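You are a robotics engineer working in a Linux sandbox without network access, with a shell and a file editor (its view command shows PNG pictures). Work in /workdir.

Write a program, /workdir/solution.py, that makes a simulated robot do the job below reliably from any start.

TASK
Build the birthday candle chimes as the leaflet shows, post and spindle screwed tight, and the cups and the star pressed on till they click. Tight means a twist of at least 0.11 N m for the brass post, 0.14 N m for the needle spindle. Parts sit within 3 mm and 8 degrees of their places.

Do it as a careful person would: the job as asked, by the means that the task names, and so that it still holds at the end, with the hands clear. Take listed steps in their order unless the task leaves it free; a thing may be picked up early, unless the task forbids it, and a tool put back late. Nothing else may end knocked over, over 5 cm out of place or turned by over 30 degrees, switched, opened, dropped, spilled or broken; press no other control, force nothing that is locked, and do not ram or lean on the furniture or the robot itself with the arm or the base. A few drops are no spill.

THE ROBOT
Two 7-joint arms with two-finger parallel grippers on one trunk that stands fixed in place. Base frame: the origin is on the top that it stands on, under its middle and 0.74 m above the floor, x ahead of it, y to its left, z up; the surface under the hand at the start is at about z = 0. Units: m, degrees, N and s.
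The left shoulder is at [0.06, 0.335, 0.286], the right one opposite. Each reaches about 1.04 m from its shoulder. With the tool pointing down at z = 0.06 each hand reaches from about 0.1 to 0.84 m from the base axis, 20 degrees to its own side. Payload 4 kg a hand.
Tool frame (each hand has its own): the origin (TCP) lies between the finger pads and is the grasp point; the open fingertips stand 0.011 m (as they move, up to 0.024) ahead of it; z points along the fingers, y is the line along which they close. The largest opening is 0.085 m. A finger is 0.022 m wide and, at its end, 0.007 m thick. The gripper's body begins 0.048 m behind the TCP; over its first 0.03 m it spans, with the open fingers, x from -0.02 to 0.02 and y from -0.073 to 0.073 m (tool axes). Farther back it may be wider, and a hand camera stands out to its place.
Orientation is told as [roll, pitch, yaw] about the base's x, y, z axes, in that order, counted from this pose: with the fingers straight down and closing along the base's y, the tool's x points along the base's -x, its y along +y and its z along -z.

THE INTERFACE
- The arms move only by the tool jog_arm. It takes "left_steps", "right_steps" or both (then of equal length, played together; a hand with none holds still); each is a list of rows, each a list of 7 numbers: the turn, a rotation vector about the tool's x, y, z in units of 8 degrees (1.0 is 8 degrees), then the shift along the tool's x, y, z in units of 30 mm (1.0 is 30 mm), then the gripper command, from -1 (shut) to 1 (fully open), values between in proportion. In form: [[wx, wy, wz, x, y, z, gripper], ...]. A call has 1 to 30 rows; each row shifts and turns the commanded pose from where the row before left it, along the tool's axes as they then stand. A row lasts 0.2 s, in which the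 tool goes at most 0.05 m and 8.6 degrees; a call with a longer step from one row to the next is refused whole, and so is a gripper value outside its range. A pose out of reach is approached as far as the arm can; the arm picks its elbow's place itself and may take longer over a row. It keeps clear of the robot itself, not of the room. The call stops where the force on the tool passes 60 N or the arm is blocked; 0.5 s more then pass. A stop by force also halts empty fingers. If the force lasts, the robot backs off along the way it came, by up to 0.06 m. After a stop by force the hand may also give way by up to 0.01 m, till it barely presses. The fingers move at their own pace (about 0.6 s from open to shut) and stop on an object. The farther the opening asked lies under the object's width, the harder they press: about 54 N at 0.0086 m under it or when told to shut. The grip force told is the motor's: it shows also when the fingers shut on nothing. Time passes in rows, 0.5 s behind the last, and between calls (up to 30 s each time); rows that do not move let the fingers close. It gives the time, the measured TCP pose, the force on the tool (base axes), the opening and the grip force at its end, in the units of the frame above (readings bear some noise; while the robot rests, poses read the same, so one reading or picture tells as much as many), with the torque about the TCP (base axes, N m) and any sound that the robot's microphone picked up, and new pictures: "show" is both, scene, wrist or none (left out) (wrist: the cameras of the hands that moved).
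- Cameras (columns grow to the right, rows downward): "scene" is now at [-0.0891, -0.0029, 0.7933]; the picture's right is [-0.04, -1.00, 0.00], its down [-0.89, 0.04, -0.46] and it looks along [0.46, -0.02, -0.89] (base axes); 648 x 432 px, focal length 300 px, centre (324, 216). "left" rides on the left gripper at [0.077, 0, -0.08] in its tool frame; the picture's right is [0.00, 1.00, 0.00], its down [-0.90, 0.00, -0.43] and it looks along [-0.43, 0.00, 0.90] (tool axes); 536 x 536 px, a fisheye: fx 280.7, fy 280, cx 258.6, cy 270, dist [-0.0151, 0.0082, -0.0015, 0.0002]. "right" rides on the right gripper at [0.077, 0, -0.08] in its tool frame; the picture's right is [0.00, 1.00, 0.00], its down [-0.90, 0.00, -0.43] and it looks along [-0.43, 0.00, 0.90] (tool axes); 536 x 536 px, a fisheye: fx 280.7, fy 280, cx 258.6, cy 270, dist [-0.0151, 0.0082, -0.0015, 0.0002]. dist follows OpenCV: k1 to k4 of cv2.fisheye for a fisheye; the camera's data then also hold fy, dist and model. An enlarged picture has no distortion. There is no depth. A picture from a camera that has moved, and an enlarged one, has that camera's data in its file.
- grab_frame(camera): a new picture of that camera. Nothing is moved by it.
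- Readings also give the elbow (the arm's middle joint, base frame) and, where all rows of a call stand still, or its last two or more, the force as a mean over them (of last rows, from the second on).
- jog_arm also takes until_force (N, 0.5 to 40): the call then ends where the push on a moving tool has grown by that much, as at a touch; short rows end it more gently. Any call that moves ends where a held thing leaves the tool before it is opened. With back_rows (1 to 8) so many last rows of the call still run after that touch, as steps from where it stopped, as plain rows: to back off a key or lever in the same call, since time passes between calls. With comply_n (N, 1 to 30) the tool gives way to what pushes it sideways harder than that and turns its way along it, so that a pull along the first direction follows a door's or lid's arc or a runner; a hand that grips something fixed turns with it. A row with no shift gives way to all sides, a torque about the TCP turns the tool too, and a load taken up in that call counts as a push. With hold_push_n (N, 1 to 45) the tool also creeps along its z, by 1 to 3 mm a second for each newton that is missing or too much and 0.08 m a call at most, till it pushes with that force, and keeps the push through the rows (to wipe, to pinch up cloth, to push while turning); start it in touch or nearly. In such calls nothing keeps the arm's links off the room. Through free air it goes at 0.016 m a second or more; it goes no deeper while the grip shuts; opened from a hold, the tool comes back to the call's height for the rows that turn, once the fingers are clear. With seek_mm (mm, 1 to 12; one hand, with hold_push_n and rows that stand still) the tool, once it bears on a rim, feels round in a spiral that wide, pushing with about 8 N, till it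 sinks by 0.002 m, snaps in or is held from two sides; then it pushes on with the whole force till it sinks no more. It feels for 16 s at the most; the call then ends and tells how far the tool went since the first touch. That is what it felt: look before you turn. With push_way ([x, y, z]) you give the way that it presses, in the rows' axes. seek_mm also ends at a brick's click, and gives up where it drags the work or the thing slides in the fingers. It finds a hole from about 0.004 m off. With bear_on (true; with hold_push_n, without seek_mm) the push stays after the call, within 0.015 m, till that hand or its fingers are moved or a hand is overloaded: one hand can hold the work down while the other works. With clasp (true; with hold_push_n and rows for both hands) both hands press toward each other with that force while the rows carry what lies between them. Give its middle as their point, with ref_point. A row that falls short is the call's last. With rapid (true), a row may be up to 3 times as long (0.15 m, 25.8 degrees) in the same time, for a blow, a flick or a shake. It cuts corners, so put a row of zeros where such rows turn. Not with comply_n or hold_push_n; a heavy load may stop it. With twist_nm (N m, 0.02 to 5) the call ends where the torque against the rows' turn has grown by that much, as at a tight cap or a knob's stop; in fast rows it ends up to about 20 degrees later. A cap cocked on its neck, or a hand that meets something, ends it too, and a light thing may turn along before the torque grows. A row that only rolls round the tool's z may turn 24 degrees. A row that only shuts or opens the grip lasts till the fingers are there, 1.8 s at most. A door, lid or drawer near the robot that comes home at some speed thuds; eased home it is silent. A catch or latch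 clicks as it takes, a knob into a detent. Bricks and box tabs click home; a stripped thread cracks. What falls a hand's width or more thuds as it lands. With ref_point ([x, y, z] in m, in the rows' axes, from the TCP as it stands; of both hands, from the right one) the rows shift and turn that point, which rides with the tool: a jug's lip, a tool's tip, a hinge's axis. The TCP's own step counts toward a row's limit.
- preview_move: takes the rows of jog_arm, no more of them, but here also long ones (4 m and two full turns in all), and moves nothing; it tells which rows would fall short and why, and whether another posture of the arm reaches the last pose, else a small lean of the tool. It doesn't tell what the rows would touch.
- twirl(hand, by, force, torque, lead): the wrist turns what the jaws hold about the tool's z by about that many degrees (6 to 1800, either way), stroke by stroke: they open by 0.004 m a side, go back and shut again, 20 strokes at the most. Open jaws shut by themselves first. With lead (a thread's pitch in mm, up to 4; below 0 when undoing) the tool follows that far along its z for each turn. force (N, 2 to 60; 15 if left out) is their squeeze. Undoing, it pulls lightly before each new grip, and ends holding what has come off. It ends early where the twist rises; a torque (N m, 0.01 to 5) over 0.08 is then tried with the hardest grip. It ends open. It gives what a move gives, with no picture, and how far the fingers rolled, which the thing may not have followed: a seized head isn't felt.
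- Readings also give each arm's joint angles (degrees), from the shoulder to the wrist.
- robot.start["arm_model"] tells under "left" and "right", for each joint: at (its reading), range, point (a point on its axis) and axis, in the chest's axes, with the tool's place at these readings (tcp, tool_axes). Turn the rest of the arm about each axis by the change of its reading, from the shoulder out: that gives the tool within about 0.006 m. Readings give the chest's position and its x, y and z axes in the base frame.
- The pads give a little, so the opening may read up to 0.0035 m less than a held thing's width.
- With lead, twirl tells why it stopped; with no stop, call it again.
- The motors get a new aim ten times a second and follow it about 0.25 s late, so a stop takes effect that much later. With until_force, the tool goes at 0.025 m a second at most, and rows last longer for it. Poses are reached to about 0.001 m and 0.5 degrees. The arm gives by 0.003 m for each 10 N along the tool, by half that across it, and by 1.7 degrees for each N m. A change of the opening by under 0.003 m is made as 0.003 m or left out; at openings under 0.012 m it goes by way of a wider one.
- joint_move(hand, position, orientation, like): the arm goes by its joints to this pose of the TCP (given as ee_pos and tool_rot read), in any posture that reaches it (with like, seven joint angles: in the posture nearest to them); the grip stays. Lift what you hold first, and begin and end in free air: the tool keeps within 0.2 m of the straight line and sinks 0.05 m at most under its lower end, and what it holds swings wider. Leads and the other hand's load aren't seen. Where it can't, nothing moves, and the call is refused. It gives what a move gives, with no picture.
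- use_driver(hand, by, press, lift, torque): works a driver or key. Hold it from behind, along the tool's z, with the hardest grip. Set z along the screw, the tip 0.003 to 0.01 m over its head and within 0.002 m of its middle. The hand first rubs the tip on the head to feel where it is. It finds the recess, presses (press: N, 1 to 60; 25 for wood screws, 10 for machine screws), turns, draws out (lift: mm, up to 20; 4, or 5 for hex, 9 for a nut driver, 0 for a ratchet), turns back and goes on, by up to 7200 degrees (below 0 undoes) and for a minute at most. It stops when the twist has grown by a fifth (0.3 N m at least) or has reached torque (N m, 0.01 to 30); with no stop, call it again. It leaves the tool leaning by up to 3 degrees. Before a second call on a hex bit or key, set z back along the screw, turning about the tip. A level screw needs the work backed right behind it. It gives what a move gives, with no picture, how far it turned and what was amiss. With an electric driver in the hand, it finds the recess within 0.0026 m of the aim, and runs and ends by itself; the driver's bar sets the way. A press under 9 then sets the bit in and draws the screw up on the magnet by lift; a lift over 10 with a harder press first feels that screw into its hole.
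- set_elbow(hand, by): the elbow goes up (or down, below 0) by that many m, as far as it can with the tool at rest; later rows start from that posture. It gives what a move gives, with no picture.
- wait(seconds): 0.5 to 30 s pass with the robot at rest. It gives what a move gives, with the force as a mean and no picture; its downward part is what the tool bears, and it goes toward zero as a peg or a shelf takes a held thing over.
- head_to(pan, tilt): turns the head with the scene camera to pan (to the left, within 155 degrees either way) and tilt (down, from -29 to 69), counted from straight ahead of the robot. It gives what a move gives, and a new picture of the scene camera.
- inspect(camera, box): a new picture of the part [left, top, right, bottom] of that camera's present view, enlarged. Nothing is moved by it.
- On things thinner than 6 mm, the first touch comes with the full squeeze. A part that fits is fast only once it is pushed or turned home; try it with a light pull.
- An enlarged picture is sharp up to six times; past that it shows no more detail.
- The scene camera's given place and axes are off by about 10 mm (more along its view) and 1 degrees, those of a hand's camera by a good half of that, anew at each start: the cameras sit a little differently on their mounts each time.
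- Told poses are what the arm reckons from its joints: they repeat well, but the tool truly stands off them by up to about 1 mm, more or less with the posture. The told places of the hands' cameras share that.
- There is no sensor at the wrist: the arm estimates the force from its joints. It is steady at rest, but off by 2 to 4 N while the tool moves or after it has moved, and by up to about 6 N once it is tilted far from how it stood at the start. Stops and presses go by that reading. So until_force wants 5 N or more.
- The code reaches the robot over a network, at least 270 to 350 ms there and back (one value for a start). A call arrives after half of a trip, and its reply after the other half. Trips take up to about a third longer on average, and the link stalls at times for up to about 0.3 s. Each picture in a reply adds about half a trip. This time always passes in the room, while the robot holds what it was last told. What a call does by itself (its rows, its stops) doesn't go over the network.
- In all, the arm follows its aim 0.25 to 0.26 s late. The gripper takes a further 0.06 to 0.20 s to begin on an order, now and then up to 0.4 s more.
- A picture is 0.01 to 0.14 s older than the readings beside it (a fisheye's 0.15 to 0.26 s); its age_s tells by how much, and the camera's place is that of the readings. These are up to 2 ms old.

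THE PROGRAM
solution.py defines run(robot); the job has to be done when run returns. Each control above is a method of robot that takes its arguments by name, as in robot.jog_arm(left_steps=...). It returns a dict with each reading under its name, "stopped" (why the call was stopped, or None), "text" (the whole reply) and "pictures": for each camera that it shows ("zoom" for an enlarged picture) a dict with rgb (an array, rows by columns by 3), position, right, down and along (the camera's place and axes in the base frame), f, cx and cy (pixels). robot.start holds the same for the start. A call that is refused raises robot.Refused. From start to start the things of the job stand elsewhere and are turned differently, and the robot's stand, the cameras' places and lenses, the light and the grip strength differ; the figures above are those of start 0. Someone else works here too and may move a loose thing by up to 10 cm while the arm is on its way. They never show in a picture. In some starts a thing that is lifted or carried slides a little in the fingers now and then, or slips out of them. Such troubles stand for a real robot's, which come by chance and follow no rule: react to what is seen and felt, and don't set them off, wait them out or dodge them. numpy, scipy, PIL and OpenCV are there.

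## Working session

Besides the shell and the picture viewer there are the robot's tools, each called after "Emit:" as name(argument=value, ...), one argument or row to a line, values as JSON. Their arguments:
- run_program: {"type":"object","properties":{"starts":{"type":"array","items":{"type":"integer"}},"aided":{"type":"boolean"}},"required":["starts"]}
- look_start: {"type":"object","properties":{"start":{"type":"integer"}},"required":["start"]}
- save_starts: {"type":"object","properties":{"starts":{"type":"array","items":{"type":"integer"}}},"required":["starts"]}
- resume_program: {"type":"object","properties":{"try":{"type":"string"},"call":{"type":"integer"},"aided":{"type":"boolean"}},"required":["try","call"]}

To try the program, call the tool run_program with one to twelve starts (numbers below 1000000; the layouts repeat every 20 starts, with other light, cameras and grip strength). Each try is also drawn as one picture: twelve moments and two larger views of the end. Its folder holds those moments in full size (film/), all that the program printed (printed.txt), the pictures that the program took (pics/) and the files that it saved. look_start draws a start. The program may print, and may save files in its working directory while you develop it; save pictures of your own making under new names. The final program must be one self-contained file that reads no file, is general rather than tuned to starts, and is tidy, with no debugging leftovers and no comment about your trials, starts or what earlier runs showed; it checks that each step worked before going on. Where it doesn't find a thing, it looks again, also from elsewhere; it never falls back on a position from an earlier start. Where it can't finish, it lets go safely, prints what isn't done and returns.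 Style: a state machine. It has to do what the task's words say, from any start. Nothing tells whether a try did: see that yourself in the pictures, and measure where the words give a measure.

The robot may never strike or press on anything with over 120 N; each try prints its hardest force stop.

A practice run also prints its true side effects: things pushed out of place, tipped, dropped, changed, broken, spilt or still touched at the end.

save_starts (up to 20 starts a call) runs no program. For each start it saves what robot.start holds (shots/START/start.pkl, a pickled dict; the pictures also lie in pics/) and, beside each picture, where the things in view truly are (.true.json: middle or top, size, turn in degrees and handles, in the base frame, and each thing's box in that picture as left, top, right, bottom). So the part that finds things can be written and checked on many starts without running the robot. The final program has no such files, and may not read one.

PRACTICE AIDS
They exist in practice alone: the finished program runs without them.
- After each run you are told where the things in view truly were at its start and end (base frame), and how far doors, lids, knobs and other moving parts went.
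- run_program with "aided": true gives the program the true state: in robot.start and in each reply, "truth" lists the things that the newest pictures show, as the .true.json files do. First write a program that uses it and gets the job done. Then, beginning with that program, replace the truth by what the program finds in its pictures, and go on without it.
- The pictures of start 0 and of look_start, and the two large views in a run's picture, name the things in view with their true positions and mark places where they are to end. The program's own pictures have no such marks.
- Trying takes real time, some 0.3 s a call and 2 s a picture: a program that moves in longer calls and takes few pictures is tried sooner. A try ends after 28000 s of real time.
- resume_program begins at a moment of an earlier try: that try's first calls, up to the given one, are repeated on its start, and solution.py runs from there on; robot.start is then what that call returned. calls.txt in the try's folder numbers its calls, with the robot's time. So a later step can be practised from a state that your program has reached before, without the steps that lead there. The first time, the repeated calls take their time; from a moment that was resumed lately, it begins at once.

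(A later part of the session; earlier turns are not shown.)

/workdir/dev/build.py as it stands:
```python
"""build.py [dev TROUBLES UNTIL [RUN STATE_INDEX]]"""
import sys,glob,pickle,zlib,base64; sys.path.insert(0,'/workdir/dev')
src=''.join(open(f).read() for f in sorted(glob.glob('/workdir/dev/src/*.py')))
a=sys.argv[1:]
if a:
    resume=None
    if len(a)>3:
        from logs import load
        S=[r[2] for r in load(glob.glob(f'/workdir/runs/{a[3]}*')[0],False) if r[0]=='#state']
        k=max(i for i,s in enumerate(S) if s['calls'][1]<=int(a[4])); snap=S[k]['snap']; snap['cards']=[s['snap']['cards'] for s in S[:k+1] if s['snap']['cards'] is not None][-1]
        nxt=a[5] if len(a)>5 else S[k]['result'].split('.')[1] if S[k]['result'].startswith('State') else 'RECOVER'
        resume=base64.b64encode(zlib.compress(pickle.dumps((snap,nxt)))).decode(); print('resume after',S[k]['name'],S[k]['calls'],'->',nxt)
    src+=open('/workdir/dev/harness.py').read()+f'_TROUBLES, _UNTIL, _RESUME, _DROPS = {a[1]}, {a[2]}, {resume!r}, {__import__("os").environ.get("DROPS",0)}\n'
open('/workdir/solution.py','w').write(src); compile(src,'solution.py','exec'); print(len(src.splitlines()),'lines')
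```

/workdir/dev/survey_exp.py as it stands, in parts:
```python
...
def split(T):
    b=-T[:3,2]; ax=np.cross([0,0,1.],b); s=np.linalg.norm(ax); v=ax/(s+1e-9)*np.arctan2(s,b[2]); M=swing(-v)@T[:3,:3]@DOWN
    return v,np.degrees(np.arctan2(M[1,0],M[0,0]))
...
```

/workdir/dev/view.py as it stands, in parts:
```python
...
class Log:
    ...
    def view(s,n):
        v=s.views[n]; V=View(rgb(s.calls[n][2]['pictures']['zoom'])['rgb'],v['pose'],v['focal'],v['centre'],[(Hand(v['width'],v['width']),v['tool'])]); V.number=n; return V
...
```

Emit:
run_program(
  starts=[300,301,302,303,304,305,306,307,308,309,310,311],
  aided=false,
)

```text
start 300: the program ran to its end; ended at 1328 s after 727 calls; force stops 0; side effects: none; picture: runs/034_start300/film.png
truly, at the start (base frame, m): blue chime base middle [0.216, 0.05, 0.019], turned 171.0 degrees; red chime candle middle [0.358, 0.387, 0.051], turned -88.0 degrees; red chime candle middle [0.361, 0.327, 0.051], turned -88.0 degrees; red chime candle middle [0.363, 0.267, 0.051], turned -88.0 degrees; red chime candle middle [0.365, 0.207, 0.051], turned -88.0 degrees; steel bell bracket middle [0.256, -0.177, 0.039], turned -97.0 degrees; copper bell middle [0.468, -0.134, 0.016], turned 99.0 degrees; copper bell middle [0.199, -0.207, 0.016], turned 64.0 degrees; brass vane wheel middle [0.416, -0.301, 0.053], turned -91.0 degrees; brass candle cup middle [0.197, 0.421, 0.017], turned 106.0 degrees; brass candle cup middle [0.348, 0.437, 0.015], turned -27.0 degrees; brass candle cup middle [0.182, 0.217, 0.017], turned 95.0 degrees; brass candle cup middle [0.441, 0.328, 0.017], turned -118.0 degrees; brass post middle [0.346, -0.143, 0.061], turned -97.0 degrees; needle spindle middle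 [0.234, -0.419, 0.008], turned 11.0 degrees; yellow star middle [0.313, -0.151, 0.018], turned 92.0 degrees
truly, at the end (base frame, m): blue chime base middle [0.217, 0.049, 0.019], turned 171.0 degrees; red chime candle middle [0.252, 0.0, 0.071], turned -171.0 degrees; red chime candle middle [0.169, 0.014, 0.071], turned -156.0 degrees; red chime candle middle [0.265, 0.085, 0.071], turned -127.0 degrees; red chime candle middle [0.182, 0.098, 0.071], turned -127.0 degrees; steel bell bracket middle [0.217, 0.049, 0.123], turned -98.0 degrees; copper bell middle [0.21, 0.005, 0.124], turned -150.0 degrees; copper bell middle [0.224, 0.093, 0.124], turned 130.0 degrees; brass vane wheel middle [0.217, 0.049, 0.175], turned -8.0 degrees; brass candle cup middle [0.265, 0.085, 0.03], turned 127.0 degrees; brass candle cup middle [0.168, 0.014, 0.03], turned -2.0 degrees; brass candle cup middle [0.252, 0.001, 0.03], turned 87.0 degrees; brass candle cup middle [0.181, 0.098, 0.03], turned -172.0 degrees; brass post middle [0.217, 0.049, 0.075], turned -76.0 degrees; needle spindle middle [0.217, 0.049, 0.158], turned 33.0 degrees; yellow star middle [0.218, 0.049, 0.238], turned -98.0 degrees
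approach: the cup is no longer there

start 301: the program ran to its end; ended at 1388 s after 712 calls; force stops 0; side effects: none; picture: runs/034_start301/film.png
truly, at the start (base frame, m): blue chime base middle [0.384, -0.153, 0.019], turned -97.0 degrees; red chime candle middle [0.318, 0.194, 0.051], turned -108.0 degrees; red chime candle middle [0.3, 0.137, 0.051], turned -108.0 degrees; red chime candle middle [0.281, 0.08, 0.051], turned -108.0 degrees; red chime candle middle [0.262, 0.023, 0.051], turned -108.0 degrees; steel bell bracket middle [0.25, -0.353, 0.039], turned -91.0 degrees; copper bell middle [0.25, -0.198, 0.01], turned -64.0 degrees; copper bell middle [0.413, -0.422, 0.022], turned 28.0 degrees; brass vane wheel middle [0.365, -0.531, 0.053], turned -17.0 degrees; brass candle cup middle [0.478, 0.099, 0.017], turned -126.0 degrees; brass candle cup middle [0.14, 0.068, 0.015], turned -120.0 degrees; brass candle cup middle [0.235, -0.046, 0.017], turned -103.0 degrees; brass candle cup middle [0.375, 0.229, 0.017], turned 147.0 degrees; brass post middle [0.336, -0.31, 0.061], turned -91.0 degrees; needle spindle middle [0.185, -0.224, 0.008], turned -82.0 degrees; yellow star middle [0.209, -0.277, 0.006], turned -60.0 degrees
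truly, at the end (base frame, m): blue chime base middle [0.384, -0.153, 0.019], turned -97.0 degrees; red chime candle middle [0.336, -0.189, 0.071], turned -146.0 degrees; red chime candle middle [0.347, -0.106, 0.071], turned -145.0 degrees; red chime candle middle [0.421, -0.2, 0.071], turned -161.0 degrees; red chime candle middle [0.431, -0.116, 0.071], turned -145.0 degrees; steel bell bracket middle [0.384, -0.153, 0.123], turned -97.0 degrees; copper bell middle [0.379, -0.197, 0.124], turned -55.0 degrees; copper bell middle [0.39, -0.109, 0.124], turned 99.0 degrees; brass vane wheel middle [0.384, -0.153, 0.175], turned 174.0 degrees; brass candle cup middle [0.347, -0.105, 0.03], turned -134.0 degrees; brass candle cup middle [0.421, -0.2, 0.03], turned -162.0 degrees; brass candle cup middle [0.431, -0.116, 0.03], turned -140.0 degrees; brass candle cup middle [0.336, -0.19, 0.03], turned 111.0 degrees; brass post middle [0.384, -0.153, 0.075], turned -68.0 degrees; needle spindle middle [0.384, -0.153, 0.158], turned 107.0 degrees; yellow star middle [0.383, -0.152, 0.238], turned 83.0 degrees

start 302: the program ran to its end; ended at 1396 s after 733 calls; force stops 0; side effects: none; picture: runs/034_start302/film.png
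truly, at the start (base frame, m): blue chime base middle [0.219, -0.095, 0.019], turned -86.0 degrees; red chime candle middle [0.317, 0.223, 0.051], turned -96.0 degrees; red chime candle middle [0.31, 0.163, 0.051], turned -96.0 degrees; red chime candle middle [0.304, 0.104, 0.051], turned -96.0 degrees; red chime candle middle [0.297, 0.044, 0.051], turned -96.0 degrees; steel bell bracket middle [0.206, -0.344, 0.039], turned -94.0 degrees; copper bell middle [0.117, -0.255, 0.01], turned -47.0 degrees; brass vane wheel middle [0.313, -0.471, 0.065], turned -94.0 degrees; brass candle cup middle [0.208, 0.321, 0.017], turned -61.0 degrees; brass candle cup middle [0.362, 0.141, 0.017], turned -92.0 degrees; brass candle cup middle [0.426, 0.146, 0.017], turned -23.0 degrees; brass candle cup middle [0.137, 0.097, 0.017], turned 0.0 degrees; brass post middle [0.294, -0.305, 0.061], turned -94.0 degrees; needle spindle middle [0.415, -0.465, 0.015], turned 34.0 degrees; yellow star middle [0.444, -0.068, 0.006], turned 131.0 degrees; chimes leaflet middle [0.563, -0.146, 0.133], turned -95.0 degrees
truly, at the end (base frame, m): blue chime base middle [0.218, -0.096, 0.019], turned -87.0 degrees; red chime candle middle [0.259, -0.051, 0.071], turned -138.0 degrees; red chime candle middle [0.263, -0.137, 0.071], turned -123.0 degrees; red chime candle middle [0.174, -0.056, 0.071], turned -124.0 degrees; red chime candle middle [0.179, -0.141, 0.071], turned -124.0 degrees; steel bell bracket middle [0.219, -0.096, 0.123], turned -87.0 degrees; copper bell middle [0.217, -0.053, 0.124], turned -13.0 degrees; copper bell middle [0.222, -0.141, 0.124], turned 66.0 degrees; brass vane wheel middle [0.218, -0.096, 0.175], turned -90.0 degrees; brass candle cup middle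 [0.178, -0.141, 0.03], turned -42.0 degrees; brass candle cup middle [0.174, -0.056, 0.03], turned -119.0 degrees; brass candle cup middle [0.263, -0.136, 0.03], turned -64.0 degrees; brass candle cup middle [0.258, -0.051, 0.03], turned -41.0 degrees; brass post middle [0.218, -0.096, 0.075], turned -31.0 degrees; needle spindle middle [0.218, -0.096, 0.158], turned 117.0 degrees; yellow star middle [0.218, -0.097, 0.238], turned -86.0 degrees

start 303: the program ran to its end; ended at 1339 s after 723 calls; force stops 0; side effects: none; picture: runs/034_start303/film.png
truly, at the start (base frame, m): blue chime base middle [0.211, 0.054, 0.019], turned 87.0 degrees; red chime candle middle [0.33, 0.4, 0.051], turned -112.0 degrees; red chime candle middle [0.308, 0.344, 0.051], turned -112.0 degrees; red chime candle middle [0.286, 0.288, 0.051], turned -112.0 degrees; red chime candle middle [0.264, 0.233, 0.051], turned -112.0 degrees; steel bell bracket middle [0.267, -0.176, 0.039], turned -98.0 degrees; copper bell middle [0.224, -0.334, 0.022], turned 9.0 degrees; copper bell middle [0.417, -0.176, 0.022], turned -155.0 degrees; brass vane wheel middle [0.44, -0.333, 0.053], turned 98.0 degrees; brass candle cup middle [0.45, 0.141, 0.017], turned 121.0 degrees; brass candle cup middle [0.161, 0.332, 0.015], turned -101.0 degrees; brass candle cup middle [0.43, 0.304, 0.017], turned 169.0 degrees; brass candle cup middle [0.428, 0.396, 0.017], turned 89.0 degrees; brass post middle [0.358, -0.143, 0.061], turned -98.0 degrees; needle spindle middle [0.383, 0.117, 0.008], turned 77.0 degrees; yellow star middle [0.157, -0.297, 0.006], turned 162.0 degrees
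truly, at the end (base frame, m): blue chime base middle [0.21, 0.053, 0.019], turned 87.0 degrees; red chime candle middle [0.17, 0.097, 0.071], turned 155.0 degrees; red chime candle middle [0.166, 0.012, 0.071], turned 169.0 degrees; red chime candle middle [0.255, 0.093, 0.071], turned 171.0 degrees; red chime candle middle [0.251, 0.009, 0.071], turned -160.0 degrees; steel bell bracket middle [0.21, 0.053, 0.123], turned -93.0 degrees; copper bell middle [0.209, 0.008, 0.124], turned 36.0 degrees; copper bell middle [0.212, 0.097, 0.124], turned -130.0 degrees; brass vane wheel middle [0.211, 0.053, 0.175], turned 180.0 degrees; brass candle cup middle [0.17, 0.097, 0.03], turned 88.0 degrees; brass candle cup middle [0.251, 0.009, 0.03], turned -89.0 degrees; brass candle cup middle [0.166, 0.012, 0.03], turned 93.0 degrees; brass candle cup middle [0.255, 0.093, 0.03], turned 10.0 degrees; brass post middle [0.21, 0.053, 0.075], turned -70.0 degrees; needle spindle middle [0.21, 0.053, 0.158], turned -56.0 degrees; yellow star middle [0.211, 0.053, 0.238], turned -92.0 degrees

start 304: the program ran to its end; ended at 1415 s after 731 calls; force stops 0; side effects: none; picture: runs/034_start304/film.png
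truly, at the start (base frame, m): blue chime base middle [0.177, 0.052, 0.019], turned -156.0 degrees; red chime candle middle [0.359, 0.39, 0.051], turned -90.0 degrees; red chime candle middle [0.359, 0.33, 0.051], turned -90.0 degrees; red chime candle middle [0.359, 0.27, 0.051], turned -90.0 degrees; red chime candle middle [0.359, 0.21, 0.051], turned -90.0 degrees; steel bell bracket middle [0.265, -0.16, 0.039], turned -87.0 degrees; copper bell middle [0.174, -0.361, 0.01], turned -22.0 degrees; copper bell middle [0.19, -0.187, 0.01], turned 82.0 degrees; brass vane wheel middle [0.448, -0.286, 0.053], turned -25.0 degrees; brass candle cup middle [0.369, 0.462, 0.017], turned -161.0 degrees; brass candle cup middle [0.417, 0.383, 0.017], turned 46.0 degrees; brass candle cup middle [0.418, 0.271, 0.017], turned -8.0 degrees; brass candle cup middle [0.209, 0.453, 0.017], turned -16.0 degrees; brass post middle [0.347, -0.111, 0.061], turned -87.0 degrees; needle spindle middle [0.471, 0.19, 0.008], turned 9.0 degrees; yellow star middle [0.394, -0.106, 0.018], turned 71.0 degrees
truly, at the end (base frame, m): blue chime base middle [0.177, 0.053, 0.019], turned -156.0 degrees; red chime candle middle [0.156, -0.003, 0.071], turned 174.0 degrees; red chime candle middle [0.233, 0.031, 0.071], turned -157.0 degrees; red chime candle middle [0.122, 0.075, 0.071], turned -172.0 degrees; red chime candle middle [0.199, 0.109, 0.071], turned -127.0 degrees; steel bell bracket middle [0.177, 0.053, 0.123], turned -66.0 degrees; copper bell middle [0.195, 0.014, 0.124], turned 32.0 degrees; copper bell middle [0.159, 0.093, 0.124], turned 90.0 degrees; brass vane wheel middle [0.178, 0.053, 0.175], turned -62.0 degrees; brass candle cup middle [0.233, 0.031, 0.03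], turned -33.0 degrees; brass candle cup middle [0.122, 0.075, 0.03], turned 12.0 degrees; brass candle cup middle [0.199, 0.109, 0.03], turned -59.0 degrees; brass candle cup middle [0.156, -0.003, 0.03], turned -54.0 degrees; brass post middle [0.177, 0.053, 0.075], turned -78.0 degrees; needle spindle middle [0.177, 0.053, 0.158], turned 51.0 degrees; yellow star middle [0.178, 0.053, 0.238], turned 114.0 degrees
approach: the cup is no longer there

start 305: the program ran to its end; ended at 1373 s after 769 calls; force stops 0; side effects: none; picture: runs/034_start305/film.png
truly, at the start (base frame, m): blue chime base middle [0.253, 0.047, 0.019], turned -178.0 degrees; red chime candle middle [0.315, 0.37, 0.051], turned -90.0 degrees; red chime candle middle [0.315, 0.31, 0.051], turned -90.0 degrees; red chime candle middle [0.314, 0.25, 0.051], turned -90.0 degrees; red chime candle middle [0.314, 0.19, 0.051], turned -90.0 degrees; steel bell bracket middle [0.209, -0.15, 0.039], turned -90.0 degrees; copper bell middle [0.344, -0.133, 0.022], turned 177.0 degrees; copper bell middle [0.287, -0.386, 0.01], turned 158.0 degrees; brass vane wheel middle [0.39, -0.309, 0.053], turned 12.0 degrees; brass candle cup middle [0.419, 0.294, 0.017], turned -105.0 degrees; brass candle cup middle [0.408, 0.372, 0.017], turned -105.0 degrees; brass candle cup middle [0.154, 0.245, 0.017], turned -159.0 degrees; brass candle cup middle [0.18, 0.478, 0.017], turned 45.0 degrees; brass post middle [0.294, -0.105, 0.061], turned -90.0 degrees; needle spindle middle [0.138, -0.107, 0.008], turned -123.0 degrees; yellow star middle [0.19, -0.318, 0.018], turned 149.0 degrees
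truly, at the end (base frame, m): blue chime base middle [0.254, 0.047, 0.019], turned -178.0 degrees; red chime candle middle [0.298, 0.006, 0.071], turned -171.0 degrees; red chime candle middle [0.21, 0.088, 0.071], turned -148.0 degrees; red chime candle middle [0.295, 0.09, 0.071], turned -118.0 degrees; red chime candle middle [0.213, 0.004, 0.071], turned -124.0 degrees; steel bell bracket middle [0.253, 0.047, 0.123], turned -89.0 degrees; copper bell middle [0.255, 0.003, 0.124], turned 178.0 degrees; copper bell middle [0.253, 0.091, 0.124], turned 161.0 degrees; brass vane wheel middle [0.254, 0.048, 0.175], turned 180.0 degrees; brass candle cup middle [0.21, 0.088, 0.03], turned -132.0 degrees; brass candle cup middle [0.295, 0.091, 0.03], turned -161.0 degrees; brass candle cup middle [0.298, 0.006, 0.03], turned 159.0 degrees; brass candle cup middle [0.213, 0.003, 0.03], turned 63.0 degrees; brass post middle [0.254, 0.047, 0.075], turned -73.0 degrees; needle spindle middle [0.254, 0.047, 0.158], turned 53.0 degrees; yellow star middle [0.253, 0.044, 0.238], turned -89.0 degrees
approach: the bell is hard to get at

start 306: the program ran to its end; ended at 1494 s after 791 calls; force stops 0; side effects: none; picture: runs/034_start306/film.png
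truly, at the start (base frame, m): blue chime base middle [0.358, -0.059, 0.019], turned -14.0 degrees; red chime candle middle [0.36, 0.279, 0.051], turned -89.0 degrees; red chime candle middle [0.361, 0.219, 0.051], turned -89.0 degrees; red chime candle middle [0.363, 0.159, 0.051], turned -89.0 degrees; red chime candle middle [0.364, 0.099, 0.051], turned -89.0 degrees; steel bell bracket middle [0.247, -0.25, 0.039], turned -90.0 degrees; copper bell middle [0.174, -0.321, 0.01], turned 173.0 degrees; copper bell middle [0.404, -0.252, 0.022], turned 160.0 degrees; brass vane wheel middle [0.181, -0.43, 0.053], turned 94.0 degrees; brass candle cup middle [0.225, 0.326, 0.017], turned -155.0 degrees; brass candle cup middle [0.214, 0.257, 0.017], turned 90.0 degrees; brass candle cup middle [0.295, 0.35, 0.017], turned 9.0 degrees; brass candle cup middle [0.419, 0.143, 0.017], turned -121.0 degrees; brass post middle [0.332, -0.204, 0.06], turned -90.0 degrees; needle spindle middle [0.336, -0.326, 0.02], turned -9.0 degrees; yellow star middle [0.206, -0.068, 0.006], turned 65.0 degrees
truly, at the end (base frame, m): blue chime base middle [0.357, -0.059, 0.019], turned -14.0 degrees; red chime candle middle [0.327, -0.008, 0.071], turned -147.0 degrees; red chime candle middle [0.306, -0.09, 0.071], turned -132.0 degrees; red chime candle middle [0.388, -0.111, 0.071], turned -118.0 degrees; red chime candle middle [0.409, -0.029, 0.071], turned -107.0 degrees; steel bell bracket middle [0.357, -0.059, 0.123], turned -105.0 degrees; copper bell middle [0.346, -0.101, 0.124], turned 53.0 degrees; copper bell middle [0.368, -0.017, 0.124], turned 175.0 degrees; brass vane wheel middle [0.357, -0.059, 0.175], turned -150.0 degrees; brass candle cup middle [0.388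, -0.111, 0.03], turned 176.0 degrees; brass candle cup middle [0.306, -0.09, 0.03], turned 77.0 degrees; brass candle cup middle [0.409, -0.029, 0.03], turned 130.0 degrees; brass candle cup middle [0.326, -0.008, 0.03], turned 45.0 degrees; brass post middle [0.357, -0.059, 0.075], turned -74.0 degrees; needle spindle middle [0.357, -0.059, 0.158], turned -18.0 degrees; yellow star middle [0.358, -0.059, 0.238], turned 75.0 degrees
approach: the cup is no longer there

start 307: the program ran to its end; ended at 1303 s after 704 calls; force stops 0; side effects: none; picture: runs/034_start307/film.png
truly, at the start (base frame, m): blue chime base middle [0.314, -0.05, 0.019], turned -90.0 degrees; red chime candle middle [0.353, 0.308, 0.051], turned -90.0 degrees; red chime candle middle [0.353, 0.248, 0.051], turned -90.0 degrees; red chime candle middle [0.353, 0.188, 0.051], turned -90.0 degrees; red chime candle middle [0.353, 0.128, 0.051], turned -90.0 degrees; steel bell bracket middle [0.295, -0.251, 0.039], turned -90.0 degrees; copper bell middle [0.179, -0.147, 0.01], turned 155.0 degrees; copper bell middle [0.178, -0.344, 0.01], turned 5.0 degrees; brass vane wheel middle [0.405, -0.425, 0.053], turned -76.0 degrees; brass candle cup middle [0.194, -0.016, 0.017], turned -71.0 degrees; brass candle cup middle [0.434, 0.252, 0.017], turned -131.0 degrees; brass candle cup middle [0.431, 0.317, 0.017], turned -42.0 degrees; brass candle cup middle [0.192, 0.298, 0.017], turned -154.0 degrees; brass post middle [0.38, -0.206, 0.061], turned -90.0 degrees; needle spindle middle [0.438, -0.006, 0.008], turned -3.0 degrees; yellow star middle [0.451, -0.273, 0.018], turned -165.0 degrees
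truly, at the end (base frame, m): blue chime base middle [0.313, -0.05, 0.019], turned -91.0 degrees; red chime candle middle [0.356, -0.008, 0.071], turned -135.0 degrees; red chime candle middle [0.271, -0.007, 0.071], turned -126.0 degrees; red chime candle middle [0.355, -0.093, 0.071], turned -121.0 degrees; red chime candle middle [0.27, -0.092, 0.071], turned -122.0 degrees; steel bell bracket middle [0.312, -0.05, 0.123], turned -90.0 degrees; copper bell middle [0.312, -0.094, 0.124], turned -173.0 degrees; copper bell middle [0.313, -0.006, 0.124], turned 125.0 degrees; brass vane wheel middle [0.313, -0.05, 0.175], turned 88.0 degrees; brass candle cup middle [0.356, -0.008, 0.03], turned -102.0 degrees; brass candle cup middle [0.27, -0.092, 0.03], turned 168.0 degrees; brass candle cup middle [0.271, -0.007, 0.03], turned -102.0 degrees; brass candle cup middle [0.355, -0.093, 0.03], turned 176.0 degrees; brass post middle [0.313, -0.05, 0.075], turned -68.0 degrees; needle spindle middle [0.313, -0.05, 0.158], turned 56.0 degrees; yellow star middle [0.312, -0.049, 0.238], turned 90.0 degrees

start 308: the program ran to its end; ended at 1359 s after 747 calls; force stops 0; side effects: none; picture: runs/034_start308/film.png
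truly, at the start (base frame, m): blue chime base middle [0.258, 0.05, 0.019], turned 83.0 degrees; red chime candle middle [0.39, 0.424, 0.051], turned -94.0 degrees; red chime candle middle [0.386, 0.365, 0.051], turned -94.0 degrees; red chime candle middle [0.382, 0.305, 0.051], turned -94.0 degrees; red chime candle middle [0.378, 0.245, 0.051], turned -94.0 degrees; steel bell bracket middle [0.275, -0.171, 0.039], turned -87.0 degrees; copper bell middle [0.196, -0.193, 0.01], turned -118.0 degrees; copper bell middle [0.18, -0.093, 0.01], turned -175.0 degrees; brass vane wheel middle [0.37, -0.371, 0.053], turned 8.0 degrees; brass candle cup middle [0.439, 0.307, 0.015], turned -140.0 degrees; brass candle cup middle [0.205, 0.373, 0.017], turned -177.0 degrees; brass candle cup middle [0.178, 0.222, 0.017], turned -2.0 degrees; brass candle cup middle [0.431, 0.071, 0.017], turned -64.0 degrees; brass post middle [0.357, -0.122, 0.061], turned -87.0 degrees; needle spindle middle [0.171, -0.231, 0.008], turned 107.0 degrees; yellow star middle [0.439, -0.006, 0.006], turned -54.0 degrees
truly, at the end (base frame, m): blue chime base middle [0.258, 0.05, 0.019], turned 83.0 degrees; red chime candle middle [0.296, 0.003, 0.071], turned -175.0 degrees; red chime candle middle [0.221, 0.097, 0.071], turned -161.0 degrees; red chime candle middle [0.212, 0.013, 0.071], turned -161.0 degrees; red chime candle middle [0.305, 0.087, 0.071], turned -129.0 degrees; steel bell bracket middle [0.259, 0.05, 0.123], turned -96.0 degrees; copper bell middle [0.263, 0.094, 0.124], turned -123.0 degrees; copper bell middle [0.255, 0.007, 0.124], turned -150.0 degrees; brass vane wheel middle [0.259, 0.05, 0.175], turned -5.0 degrees; brass candle cup middle [0.305, 0.087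, 0.03], turned 101.0 degrees; brass candle cup middle [0.296, 0.003, 0.03], turned 102.0 degrees; brass candle cup middle [0.211, 0.013, 0.03], turned 22.0 degrees; brass candle cup middle [0.221, 0.097, 0.03], turned -56.0 degrees; brass post middle [0.258, 0.05, 0.075], turned -62.0 degrees; needle spindle middle [0.258, 0.05, 0.158], turned -76.0 degrees; yellow star middle [0.259, 0.05, 0.238], turned -96.0 degrees
approach: the right arm finds no way there

start 309: the program ran to its end; ended at 1605 s after 845 calls; force stops 0; side effects: none; picture: runs/034_start309/film.png
truly, at the start (base frame, m): blue chime base middle [0.194, 0.044, 0.019], turned 171.0 degrees; red chime candle middle [0.377, 0.369, 0.051], turned -92.0 degrees; red chime candle middle [0.374, 0.309, 0.051], turned -92.0 degrees; red chime candle middle [0.372, 0.249, 0.051], turned -92.0 degrees; red chime candle middle [0.37, 0.189, 0.051], turned -92.0 degrees; steel bell bracket middle [0.284, -0.156, 0.039], turned -96.0 degrees; copper bell middle [0.192, -0.159, 0.01], turned -33.0 degrees; copper bell middle [0.209, -0.323, 0.01], turned 40.0 degrees; brass vane wheel middle [0.385, -0.356, 0.053], turned 22.0 degrees; brass candle cup middle [0.173, 0.218, 0.017], turned 164.0 degrees; brass candle cup middle [0.378, 0.058, 0.017], turned -4.0 degrees; brass candle cup middle [0.202, 0.382, 0.017], turned 121.0 degrees; brass candle cup middle [0.37, 0.469, 0.017], turned 171.0 degrees; brass post middle [0.373, -0.12, 0.061], turned -96.0 degrees; needle spindle middle [0.402, -0.195, 0.02], turned -49.0 degrees; yellow star middle [0.411, -0.05, 0.006], turned 6.0 degrees
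truly, at the end (base frame, m): blue chime base middle [0.195, 0.044, 0.019], turned 171.0 degrees; red chime candle middle [0.231, -0.004, 0.071], turned 169.0 degrees; red chime candle middle [0.147, 0.009, 0.071], turned -179.0 degrees; red chime candle middle [0.244, 0.08, 0.071], turned -129.0 degrees; red chime candle middle [0.16, 0.093, 0.071], turned -131.0 degrees; steel bell bracket middle [0.195, 0.044, 0.123], turned -98.0 degrees; copper bell middle [0.201, 0.087, 0.124], turned -26.0 degrees; copper bell middle [0.19, 0.0, 0.124], turned -47.0 degrees; brass vane wheel middle [0.195, 0.045, 0.175], turned 82.0 degrees; brass candle cup middle [0.244, 0.08, 0.03], turned 109.0 degrees; brass candle cup middle [0.16, 0.093, 0.03], turned -18.0 degrees; brass candle cup middle [0.231, -0.004, 0.03], turned 52.0 degrees; brass candle cup middle [0.147, 0.009, 0.03], turned -93.0 degrees; brass post middle [0.195, 0.044, 0.075], turned -74.0 degrees; needle spindle middle [0.195, 0.044, 0.158], turned 44.0 degrees; yellow star middle [0.195, 0.045, 0.238], turned -98.0 degrees
carry: the cup has left the fingers
pick: the spindle has left the fingers
approach: the bell is no longer there
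carry: the bell has left the fingers

start 310: the program ran to its end; ended at 1520 s after 767 calls; force stops 0; side effects: none; picture: runs/034_start310/film.png
truly, at the start (base frame, m): blue chime base middle [0.239, -0.099, 0.019], turned -94.0 degrees; red chime candle middle [0.306, 0.244, 0.051], turned -94.0 degrees; red chime candle middle [0.302, 0.185, 0.051], turned -94.0 degrees; red chime candle middle [0.298, 0.125, 0.051], turned -94.0 degrees; red chime candle middle [0.295, 0.065, 0.051], turned -94.0 degrees; steel bell bracket middle [0.186, -0.293, 0.039], turned -91.0 degrees; copper bell middle [0.37, -0.207, 0.01], turned -170.0 degrees; copper bell middle [0.428, -0.374, 0.01], turned 180.0 degrees; brass vane wheel middle [0.327, -0.478, 0.053], turned -13.0 degrees; brass candle cup middle [0.381, 0.063, 0.017], turned 151.0 degrees; brass candle cup middle [0.117, 0.095, 0.017], turned -23.0 degrees; brass candle cup middle [0.398, -0.116, 0.017], turned 44.0 degrees; brass candle cup middle [0.212, 0.338, 0.017], turned -138.0 degrees; brass post middle [0.272, -0.25, 0.061], turned -91.0 degrees; needle spindle middle [0.283, -0.323, 0.02], turned -6.0 degrees; yellow star middle [0.199, -0.532, 0.006], turned -127.0 degrees
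truly, at the end (base frame, m): blue chime base middle [0.239, -0.101, 0.019], turned -97.0 degrees; red chime candle middle [0.202, -0.054, 0.071], turned -159.0 degrees; red chime candle middle [0.191, -0.138, 0.071], turned -129.0 degrees; red chime candle middle [0.286, -0.064, 0.071], turned -115.0 degrees; red chime candle middle [0.276, -0.148, 0.071], turned -100.0 degrees; steel bell bracket middle [0.239, -0.101, 0.123], turned -96.0 degrees; copper bell middle [0.243, -0.057, 0.124], turned -145.0 degrees; copper bell middle [0.234, -0.145, 0.124], turned -111.0 degrees; brass vane wheel middle [0.238, -0.1, 0.175], turned -141.0 degrees; brass candle cup middle [0.276, -0.148, 0.03], turned 143.0 degrees; brass candle cup middle [0.201, -0.053, 0.03], turned -58.0 degrees; brass candle cup middle [0.286, -0.063, 0.03], turned 114.0 degrees; brass candle cup middle [0.191, -0.138, 0.03], turned -130.0 degrees; brass post middle [0.239, -0.101, 0.075], turned -83.0 degrees; needle spindle middle [0.239, -0.101, 0.158], turned -75.0 degrees; yellow star middle [0.239, -0.1, 0.238], turned 85.0 degrees
pick: the fingers closed to 39 mm instead of 42 mm

start 311: the program ran to its end; ended at 1474 s after 784 calls; force stops 0; side effects: none; picture: runs/034_start311/film.png
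truly, at the start (base frame, m): blue chime base middle [0.286, -0.03, 0.019], turned -177.0 degrees; red chime candle middle [0.359, 0.29, 0.051], turned -90.0 degrees; red chime candle middle [0.359, 0.23, 0.051], turned -90.0 degrees; red chime candle middle [0.359, 0.17, 0.051], turned -90.0 degrees; red chime candle middle [0.359, 0.11, 0.051], turned -90.0 degrees; steel bell bracket middle [0.269, -0.274, 0.039], turned -86.0 degrees; copper bell middle [0.189, -0.315, 0.01], turned -25.0 degrees; copper bell middle [0.166, -0.398, 0.01], turned 127.0 degrees; brass vane wheel middle [0.457, -0.375, 0.053], turned 154.0 degrees; brass candle cup middle [0.443, 0.293, 0.017], turned 43.0 degrees; brass candle cup middle [0.186, 0.199, 0.017], turned 162.0 degrees; brass candle cup middle [0.207, 0.124, 0.017], turned 14.0 degrees; brass candle cup middle [0.256, 0.34, 0.015], turned 133.0 degrees; brass post middle [0.35, -0.223, 0.061], turned -86.0 degrees; needle spindle middle [0.175, -0.237, 0.008], turned -4.0 degrees; yellow star middle [0.473, 0.024, 0.006], turned 117.0 degrees
truly, at the end (base frame, m): blue chime base middle [0.285, -0.03, 0.019], turned -177.0 degrees; red chime candle middle [0.241, 0.011, 0.071], turned -162.0 degrees; red chime candle middle [0.326, 0.014, 0.071], turned -133.0 degrees; red chime candle middle [0.329, -0.071, 0.071], turned -132.0 degrees; red chime candle middle [0.244, -0.075, 0.071], turned -118.0 degrees; steel bell bracket middle [0.286, -0.03, 0.123], turned -88.0 degrees; copper bell middle [0.284, 0.014, 0.124], turned 8.0 degrees; copper bell middle [0.288, -0.074, 0.124], turned 162.0 degrees; brass vane wheel middle [0.285, -0.03, 0.175], turned -88.0 degrees; brass candle cup middle [0.329, -0.071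, 0.03], turned -14.0 degrees; brass candle cup middle [0.245, -0.074, 0.03], turned 134.0 degrees; brass candle cup middle [0.325, 0.014, 0.03], turned -14.0 degrees; brass candle cup middle [0.241, 0.01, 0.03], turned -116.0 degrees; brass post middle [0.285, -0.03, 0.075], turned -53.0 degrees; needle spindle middle [0.285, -0.03, 0.158], turned -64.0 degrees; yellow star middle [0.285, -0.031, 0.238], turned 92.0 degrees
```

```bash
cd /workdir; md5sum solution.py runs/034_start30{0,5}/solution.py; ls runs/034_start305 runs/034_start305/film; ls runs/034_start305/pics | tail -8; tail -45 runs/034_start305/calls.txt | cut -c1-200
```

```text
432eda147ff1fe534354cd9f90a97246  solution.py
432eda147ff1fe534354cd9f90a97246  runs/034_start300/solution.py
432eda147ff1fe534354cd9f90a97246  runs/034_start305/solution.py
runs/034_start305:
calls.txt
film
film.png
pics
printed.txt
solution.py

runs/034_start305/film:
00_0s.png
01_49s.png
02_92s.png
03_151s.png
04_227s.png
05_319s.png
06_443s.png
07_627s.png
08_867s.png
09_1014s.png
10_1191s.png
11_1373s.png
804_zoom.json
804_zoom.png
817_zoom.json
817_zoom.png
820_zoom.json
820_zoom.png
823_zoom.json
823_zoom.png
725 1289.5 s inspect
726 1291.4 s jog_arm
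727 1292.4 s jog_arm
728 1294.4 s jog_arm
729 1295.6 s jog_arm
730 1296.0 s inspect
731 1296.6 s inspect
732 1298.3 s jog_arm
733 1301.2 s jog_arm
734 1302.6 s jog_arm
735 1304.0 s jog_arm
736 1304.4 s inspect
737 1305.7 s preview_move
738 1311.4 s jog_arm
739 1311.7 s inspect
740 1313.2 s inspect
741 1314.2 s preview_move
742 1316.4 s jog_arm
743 1316.9 s inspect
744 1318.7 s inspect
745 1321.0 s jog_arm
746 1321.4 s preview_move
747 1325.8 s jog_arm
748 1326.1 s inspect
749 1330.4 s jog_arm
750 1331.9 s jog_arm
751 1333.7 s jog_arm
752 1334.7 s jog_arm
753 1335.7 s jog_arm
754 1337.6 s jog_arm
755 1339.7 s jog_arm
756 1341.1 s jog_arm
757 1343.2 s jog_arm
758 1348.2 s joint_move
759 1348.5 s preview_move
760 1353.7 s jog_arm
761 1354.0 s inspect
762 1354.7 s preview_move
763 1357.3 s jog_arm
764 1357.7 s inspect
765 1358.4 s preview_move
766 1361.5 s jog_arm
767 1361.8 s inspect
768 1367.4 s preview_move
769 1373.0 s jog_arm
```

View /workdir/runs/034_start305/film.png

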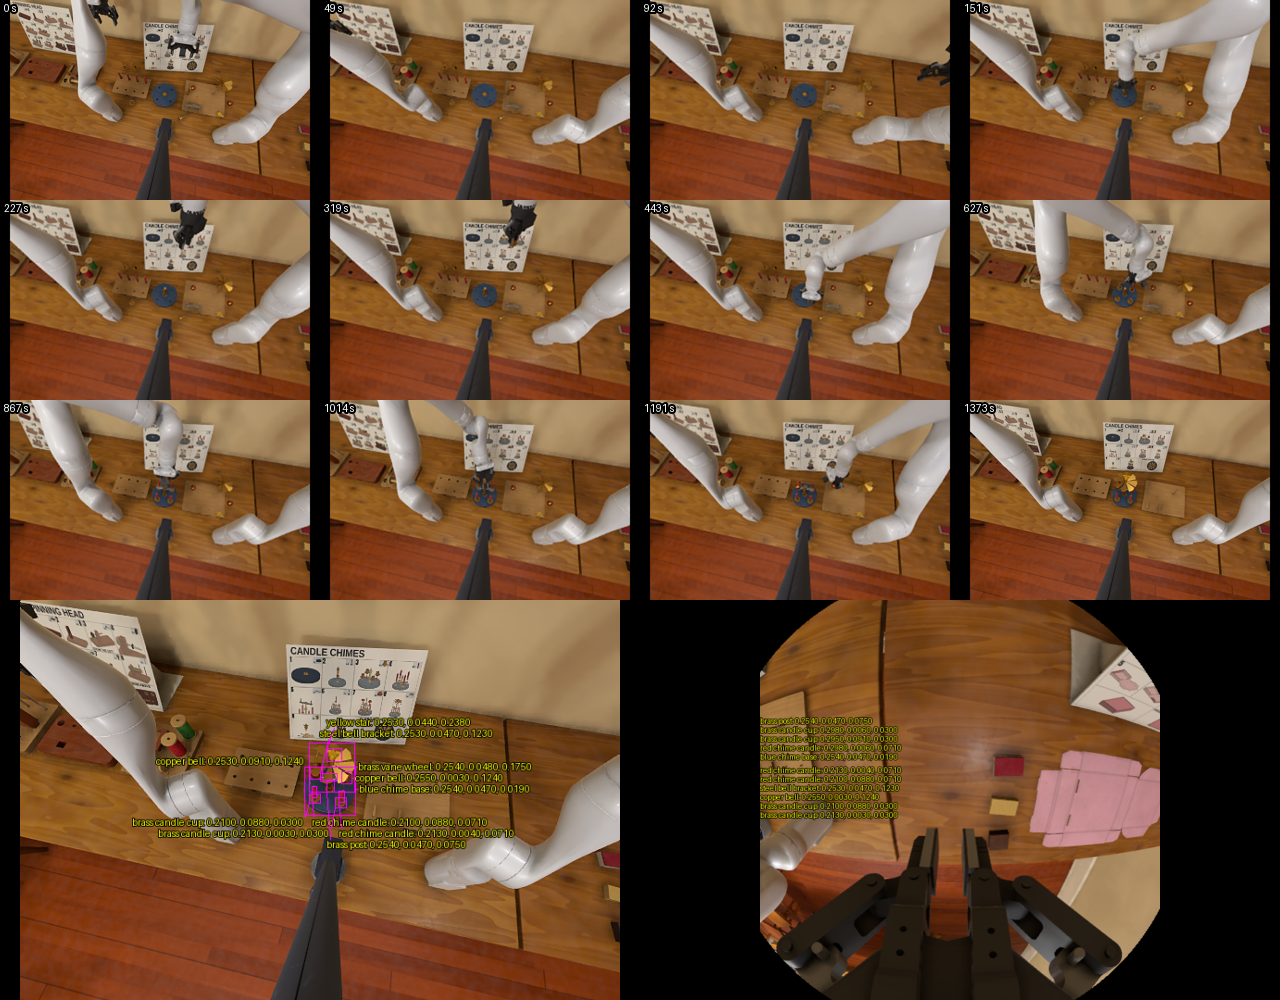

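```bash
cd /workdir; python3 - <<'EOF'
import cv2,numpy as np,glob,json
ims=[cv2.resize(cv2.imread(f'runs/034_start305/pics/{n}_zoom.png'),(640,640)) for n in (804,817,820,823)]
cv2.imwrite('/tmp/m305.png',np.vstack([np.hstack(ims[:2]),np.hstack(ims[2:])]))
print(open('runs/034_start305/pics/823_zoom.json').read()[:600])
EOF
ls /tmp/m305.png
```

```text
{"position": [0.2014, -0.1567, 0.368], "right": [-0.9663, 0.2574, -0.001], "down": [0.085, 0.3225, 0.9428], "along": [0.2431, 0.9108, -0.3335], "f": 476.9, "cx": 263.9, "cy": 564.7, "age_s": 0.235}
/tmp/m305.png
```

View /tmp/m305.png

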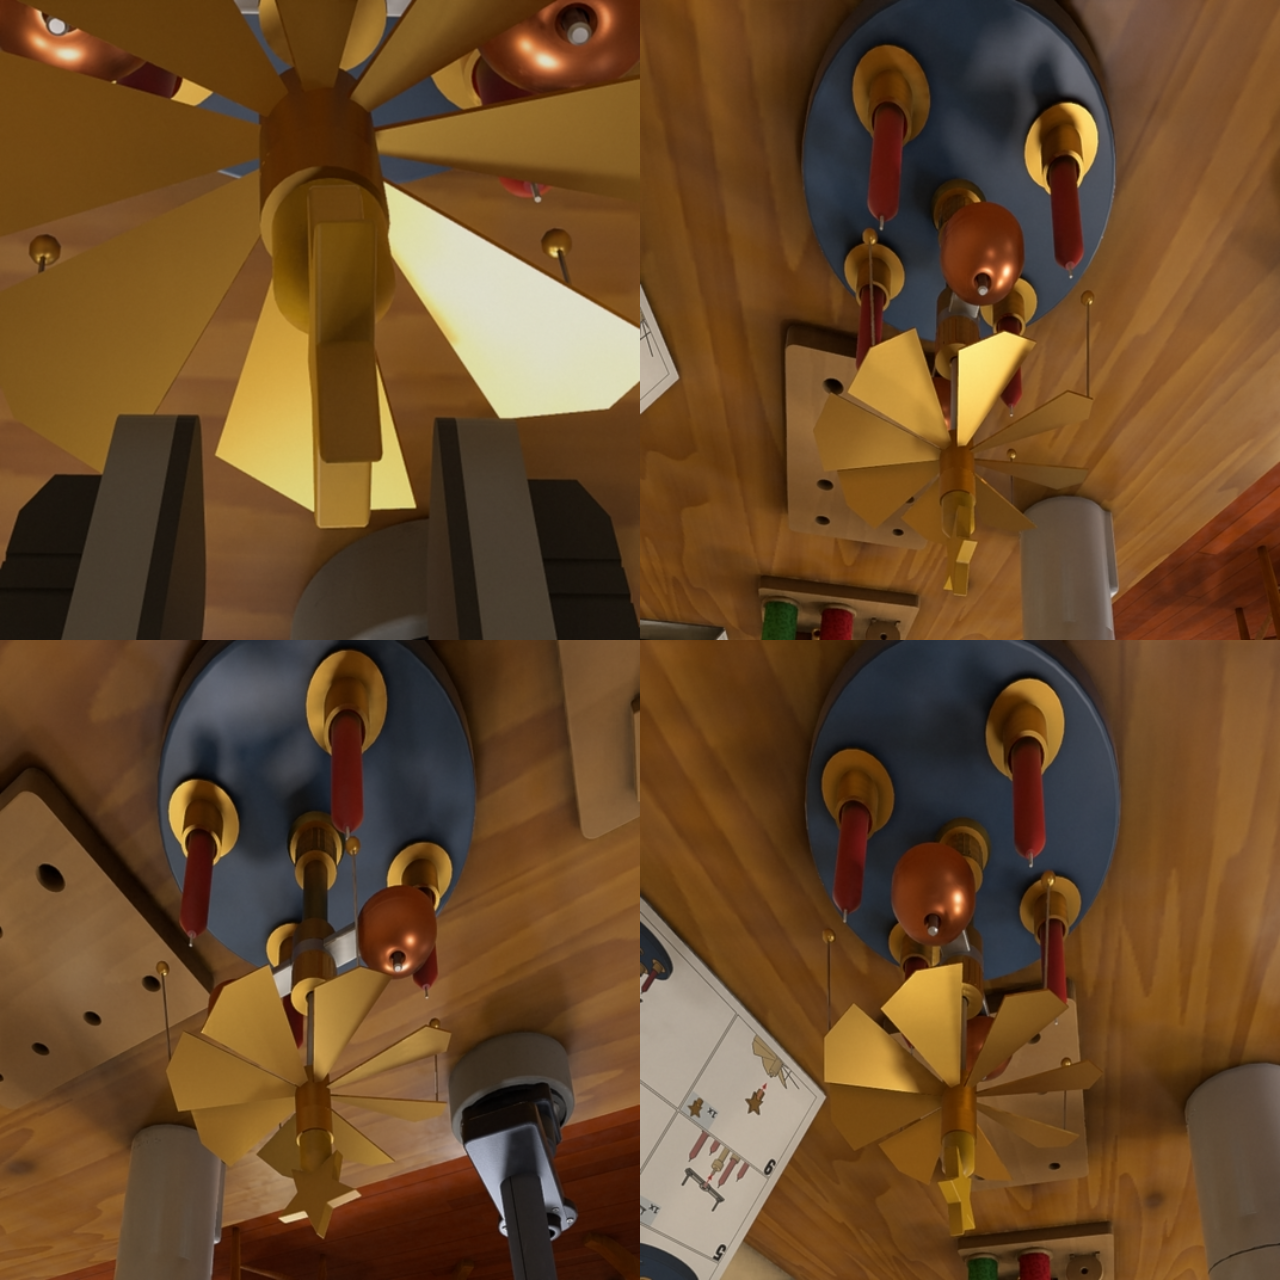

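```bash
cd /workdir; export OMP_NUM_THREADS=1; python3 dev/build.py >/dev/null; cat > /tmp/ends.py <<'EOF'
exec(open('/workdir/dev/view.py').read().split("if __name__")[0])
for d in sorted(sum((glob.glob(f'/workdir/runs/{a}_*') for a in sys.argv[1:]),[])):
    run=os.path.basename(d)
    if not os.path.exists(d+'/log.pkl'): continue
    L=Log(run); now={}
    for n,(name,_,r) in enumerate(L.calls):
        for t in r.get('truth') or []: now[t['name'].split()[-1]]=t
    if now['star']['centre'][2]<0.23: continue
    off=lambda k:np.round((np.array(now[k]['centre'])-now['spindle']['centre'])[:2]*1e3).astype(int).tolist()
    print(run[:3]+'_'+run[9:],'star',off('star'),'tilt',now['star']['tilt'],'yaw',now['star']['yaw'],'| wheel',off('wheel'),'tilt',now['wheel']['tilt'],'| spindle tilt',now['spindle']['tilt'])
EOF
python3 /tmp/ends.py 029 030 031 032 033
```

```text
029_80 star [1, -1] tilt 1 yaw -101.0 | wheel [0, 0] tilt 1 | spindle tilt 0
029_81 star [0, 1] tilt 0 yaw 81.0 | wheel [0, 0] tilt 0 | spindle tilt 0
029_82 star [0, -1] tilt 0 yaw 85.0 | wheel [0, 0] tilt 0 | spindle tilt 0
029_83 star [1, 1] tilt 1 yaw -95.0 | wheel [1, 0] tilt 1 | spindle tilt 0
029_84 star [1, 0] tilt 0 yaw 121.0 | wheel [0, 0] tilt 0 | spindle tilt 0
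029_85 star [-1, 1] tilt 1 yaw -127.0 | wheel [-1, 0] tilt 1 | spindle tilt 0
029_86 star [2, 1] tilt 3 yaw -108.0 | wheel [0, 0] tilt 3 | spindle tilt 0
029_88 star [1, 1] tilt 1 yaw 83.0 | wheel [0, 0] tilt 1 | spindle tilt 0
029_89 star [1, 0] tilt 1 yaw -98.0 | wheel [0, 0] tilt 1 | spindle tilt 0
029_91 star [1, 0] tilt 1 yaw 89.0 | wheel [0, 0] tilt 1 | spindle tilt 0
030_87 star [1, 0] tilt 1 yaw 86.0 | wheel [0, 0] tilt 1 | spindle tilt 0
031_104 star [0, 1] tilt 0 yaw 113.0 | wheel [0, 1] tilt 0 | spindle tilt 0
031_110 star [1, 0] tilt 1 yaw 80.0 | wheel [0, 1] tilt 1 | spindle tilt 0
031_85 star [1, -1] tilt 1 yaw -118.0 | wheel [0, 0] tilt 1 | spindle tilt 0
031_90 star [-1, 0] tilt 1 yaw -91.0 | wheel [0, -1] tilt 1 | spindle tilt 0
031_92 star [-1, 1] tilt 1 yaw -1.0 | wheel [0, 0] tilt 0 | spindle tilt 0
031_94 star [1, 0] tilt 0 yaw 91.0 | wheel [0, 0] tilt 0 | spindle tilt 0
031_95 star [17, -425] tilt 110 yaw 19.0 | wheel [0, -1] tilt 0 | spindle tilt 0
031_97 star [1, 0] tilt 0 yaw 90.0 | wheel [0, 0] tilt 0 | spindle tilt 0
031_99 star [-1, 0] tilt 1 yaw 95.0 | wheel [0, 0] tilt 1 | spindle tilt 0
032_200 star [1, 0] tilt 1 yaw -98.0 | wheel [0, 0] tilt 1 | spindle tilt 0
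032_201 star [1, 1] tilt 1 yaw 86.0 | wheel [0, 1] tilt 1 | spindle tilt 0
032_203 star [1, -1] tilt 1 yaw -92.0 | wheel [0, 0] tilt 1 | spindle tilt 0
032_205 star [0, 1] tilt 0 yaw 94.0 | wheel [0, 0] tilt 0 | spindle tilt 0
032_206 star [0, 0] tilt 0 yaw 75.0 | wheel [0, 0] tilt 0 | spindle tilt 0
032_207 star [0, 1] tilt 1 yaw -88.0 | wheel [0, 0] tilt 1 | spindle tilt 0
032_210 star [1, -1] tilt 1 yaw -89.0 | wheel [0, 0] tilt 1 | spindle tilt 0
032_212 star [-1, 0] tilt 1 yaw 90.0 | wheel [0, 0] tilt 1 | spindle tilt 0
032_213 star [1, -1] tilt 1 yaw 81.0 | wheel [0, 0] tilt 1 | spindle tilt 0
032_215 star [-1, -1] tilt 1 yaw 87.0 | wheel [0, 0] tilt 1 | spindle tilt 0
032_216 star [0, 1] tilt 1 yaw -97.0 | wheel [0, 0] tilt 1 | spindle tilt 0
032_218 star [-1, 1] tilt 1 yaw 169.0 | wheel [0, 0] tilt 1 | spindle tilt 0
033_210 star [-1, -1] tilt 1 yaw -95.0 | wheel [0, 0] tilt 1 | spindle tilt 0
```

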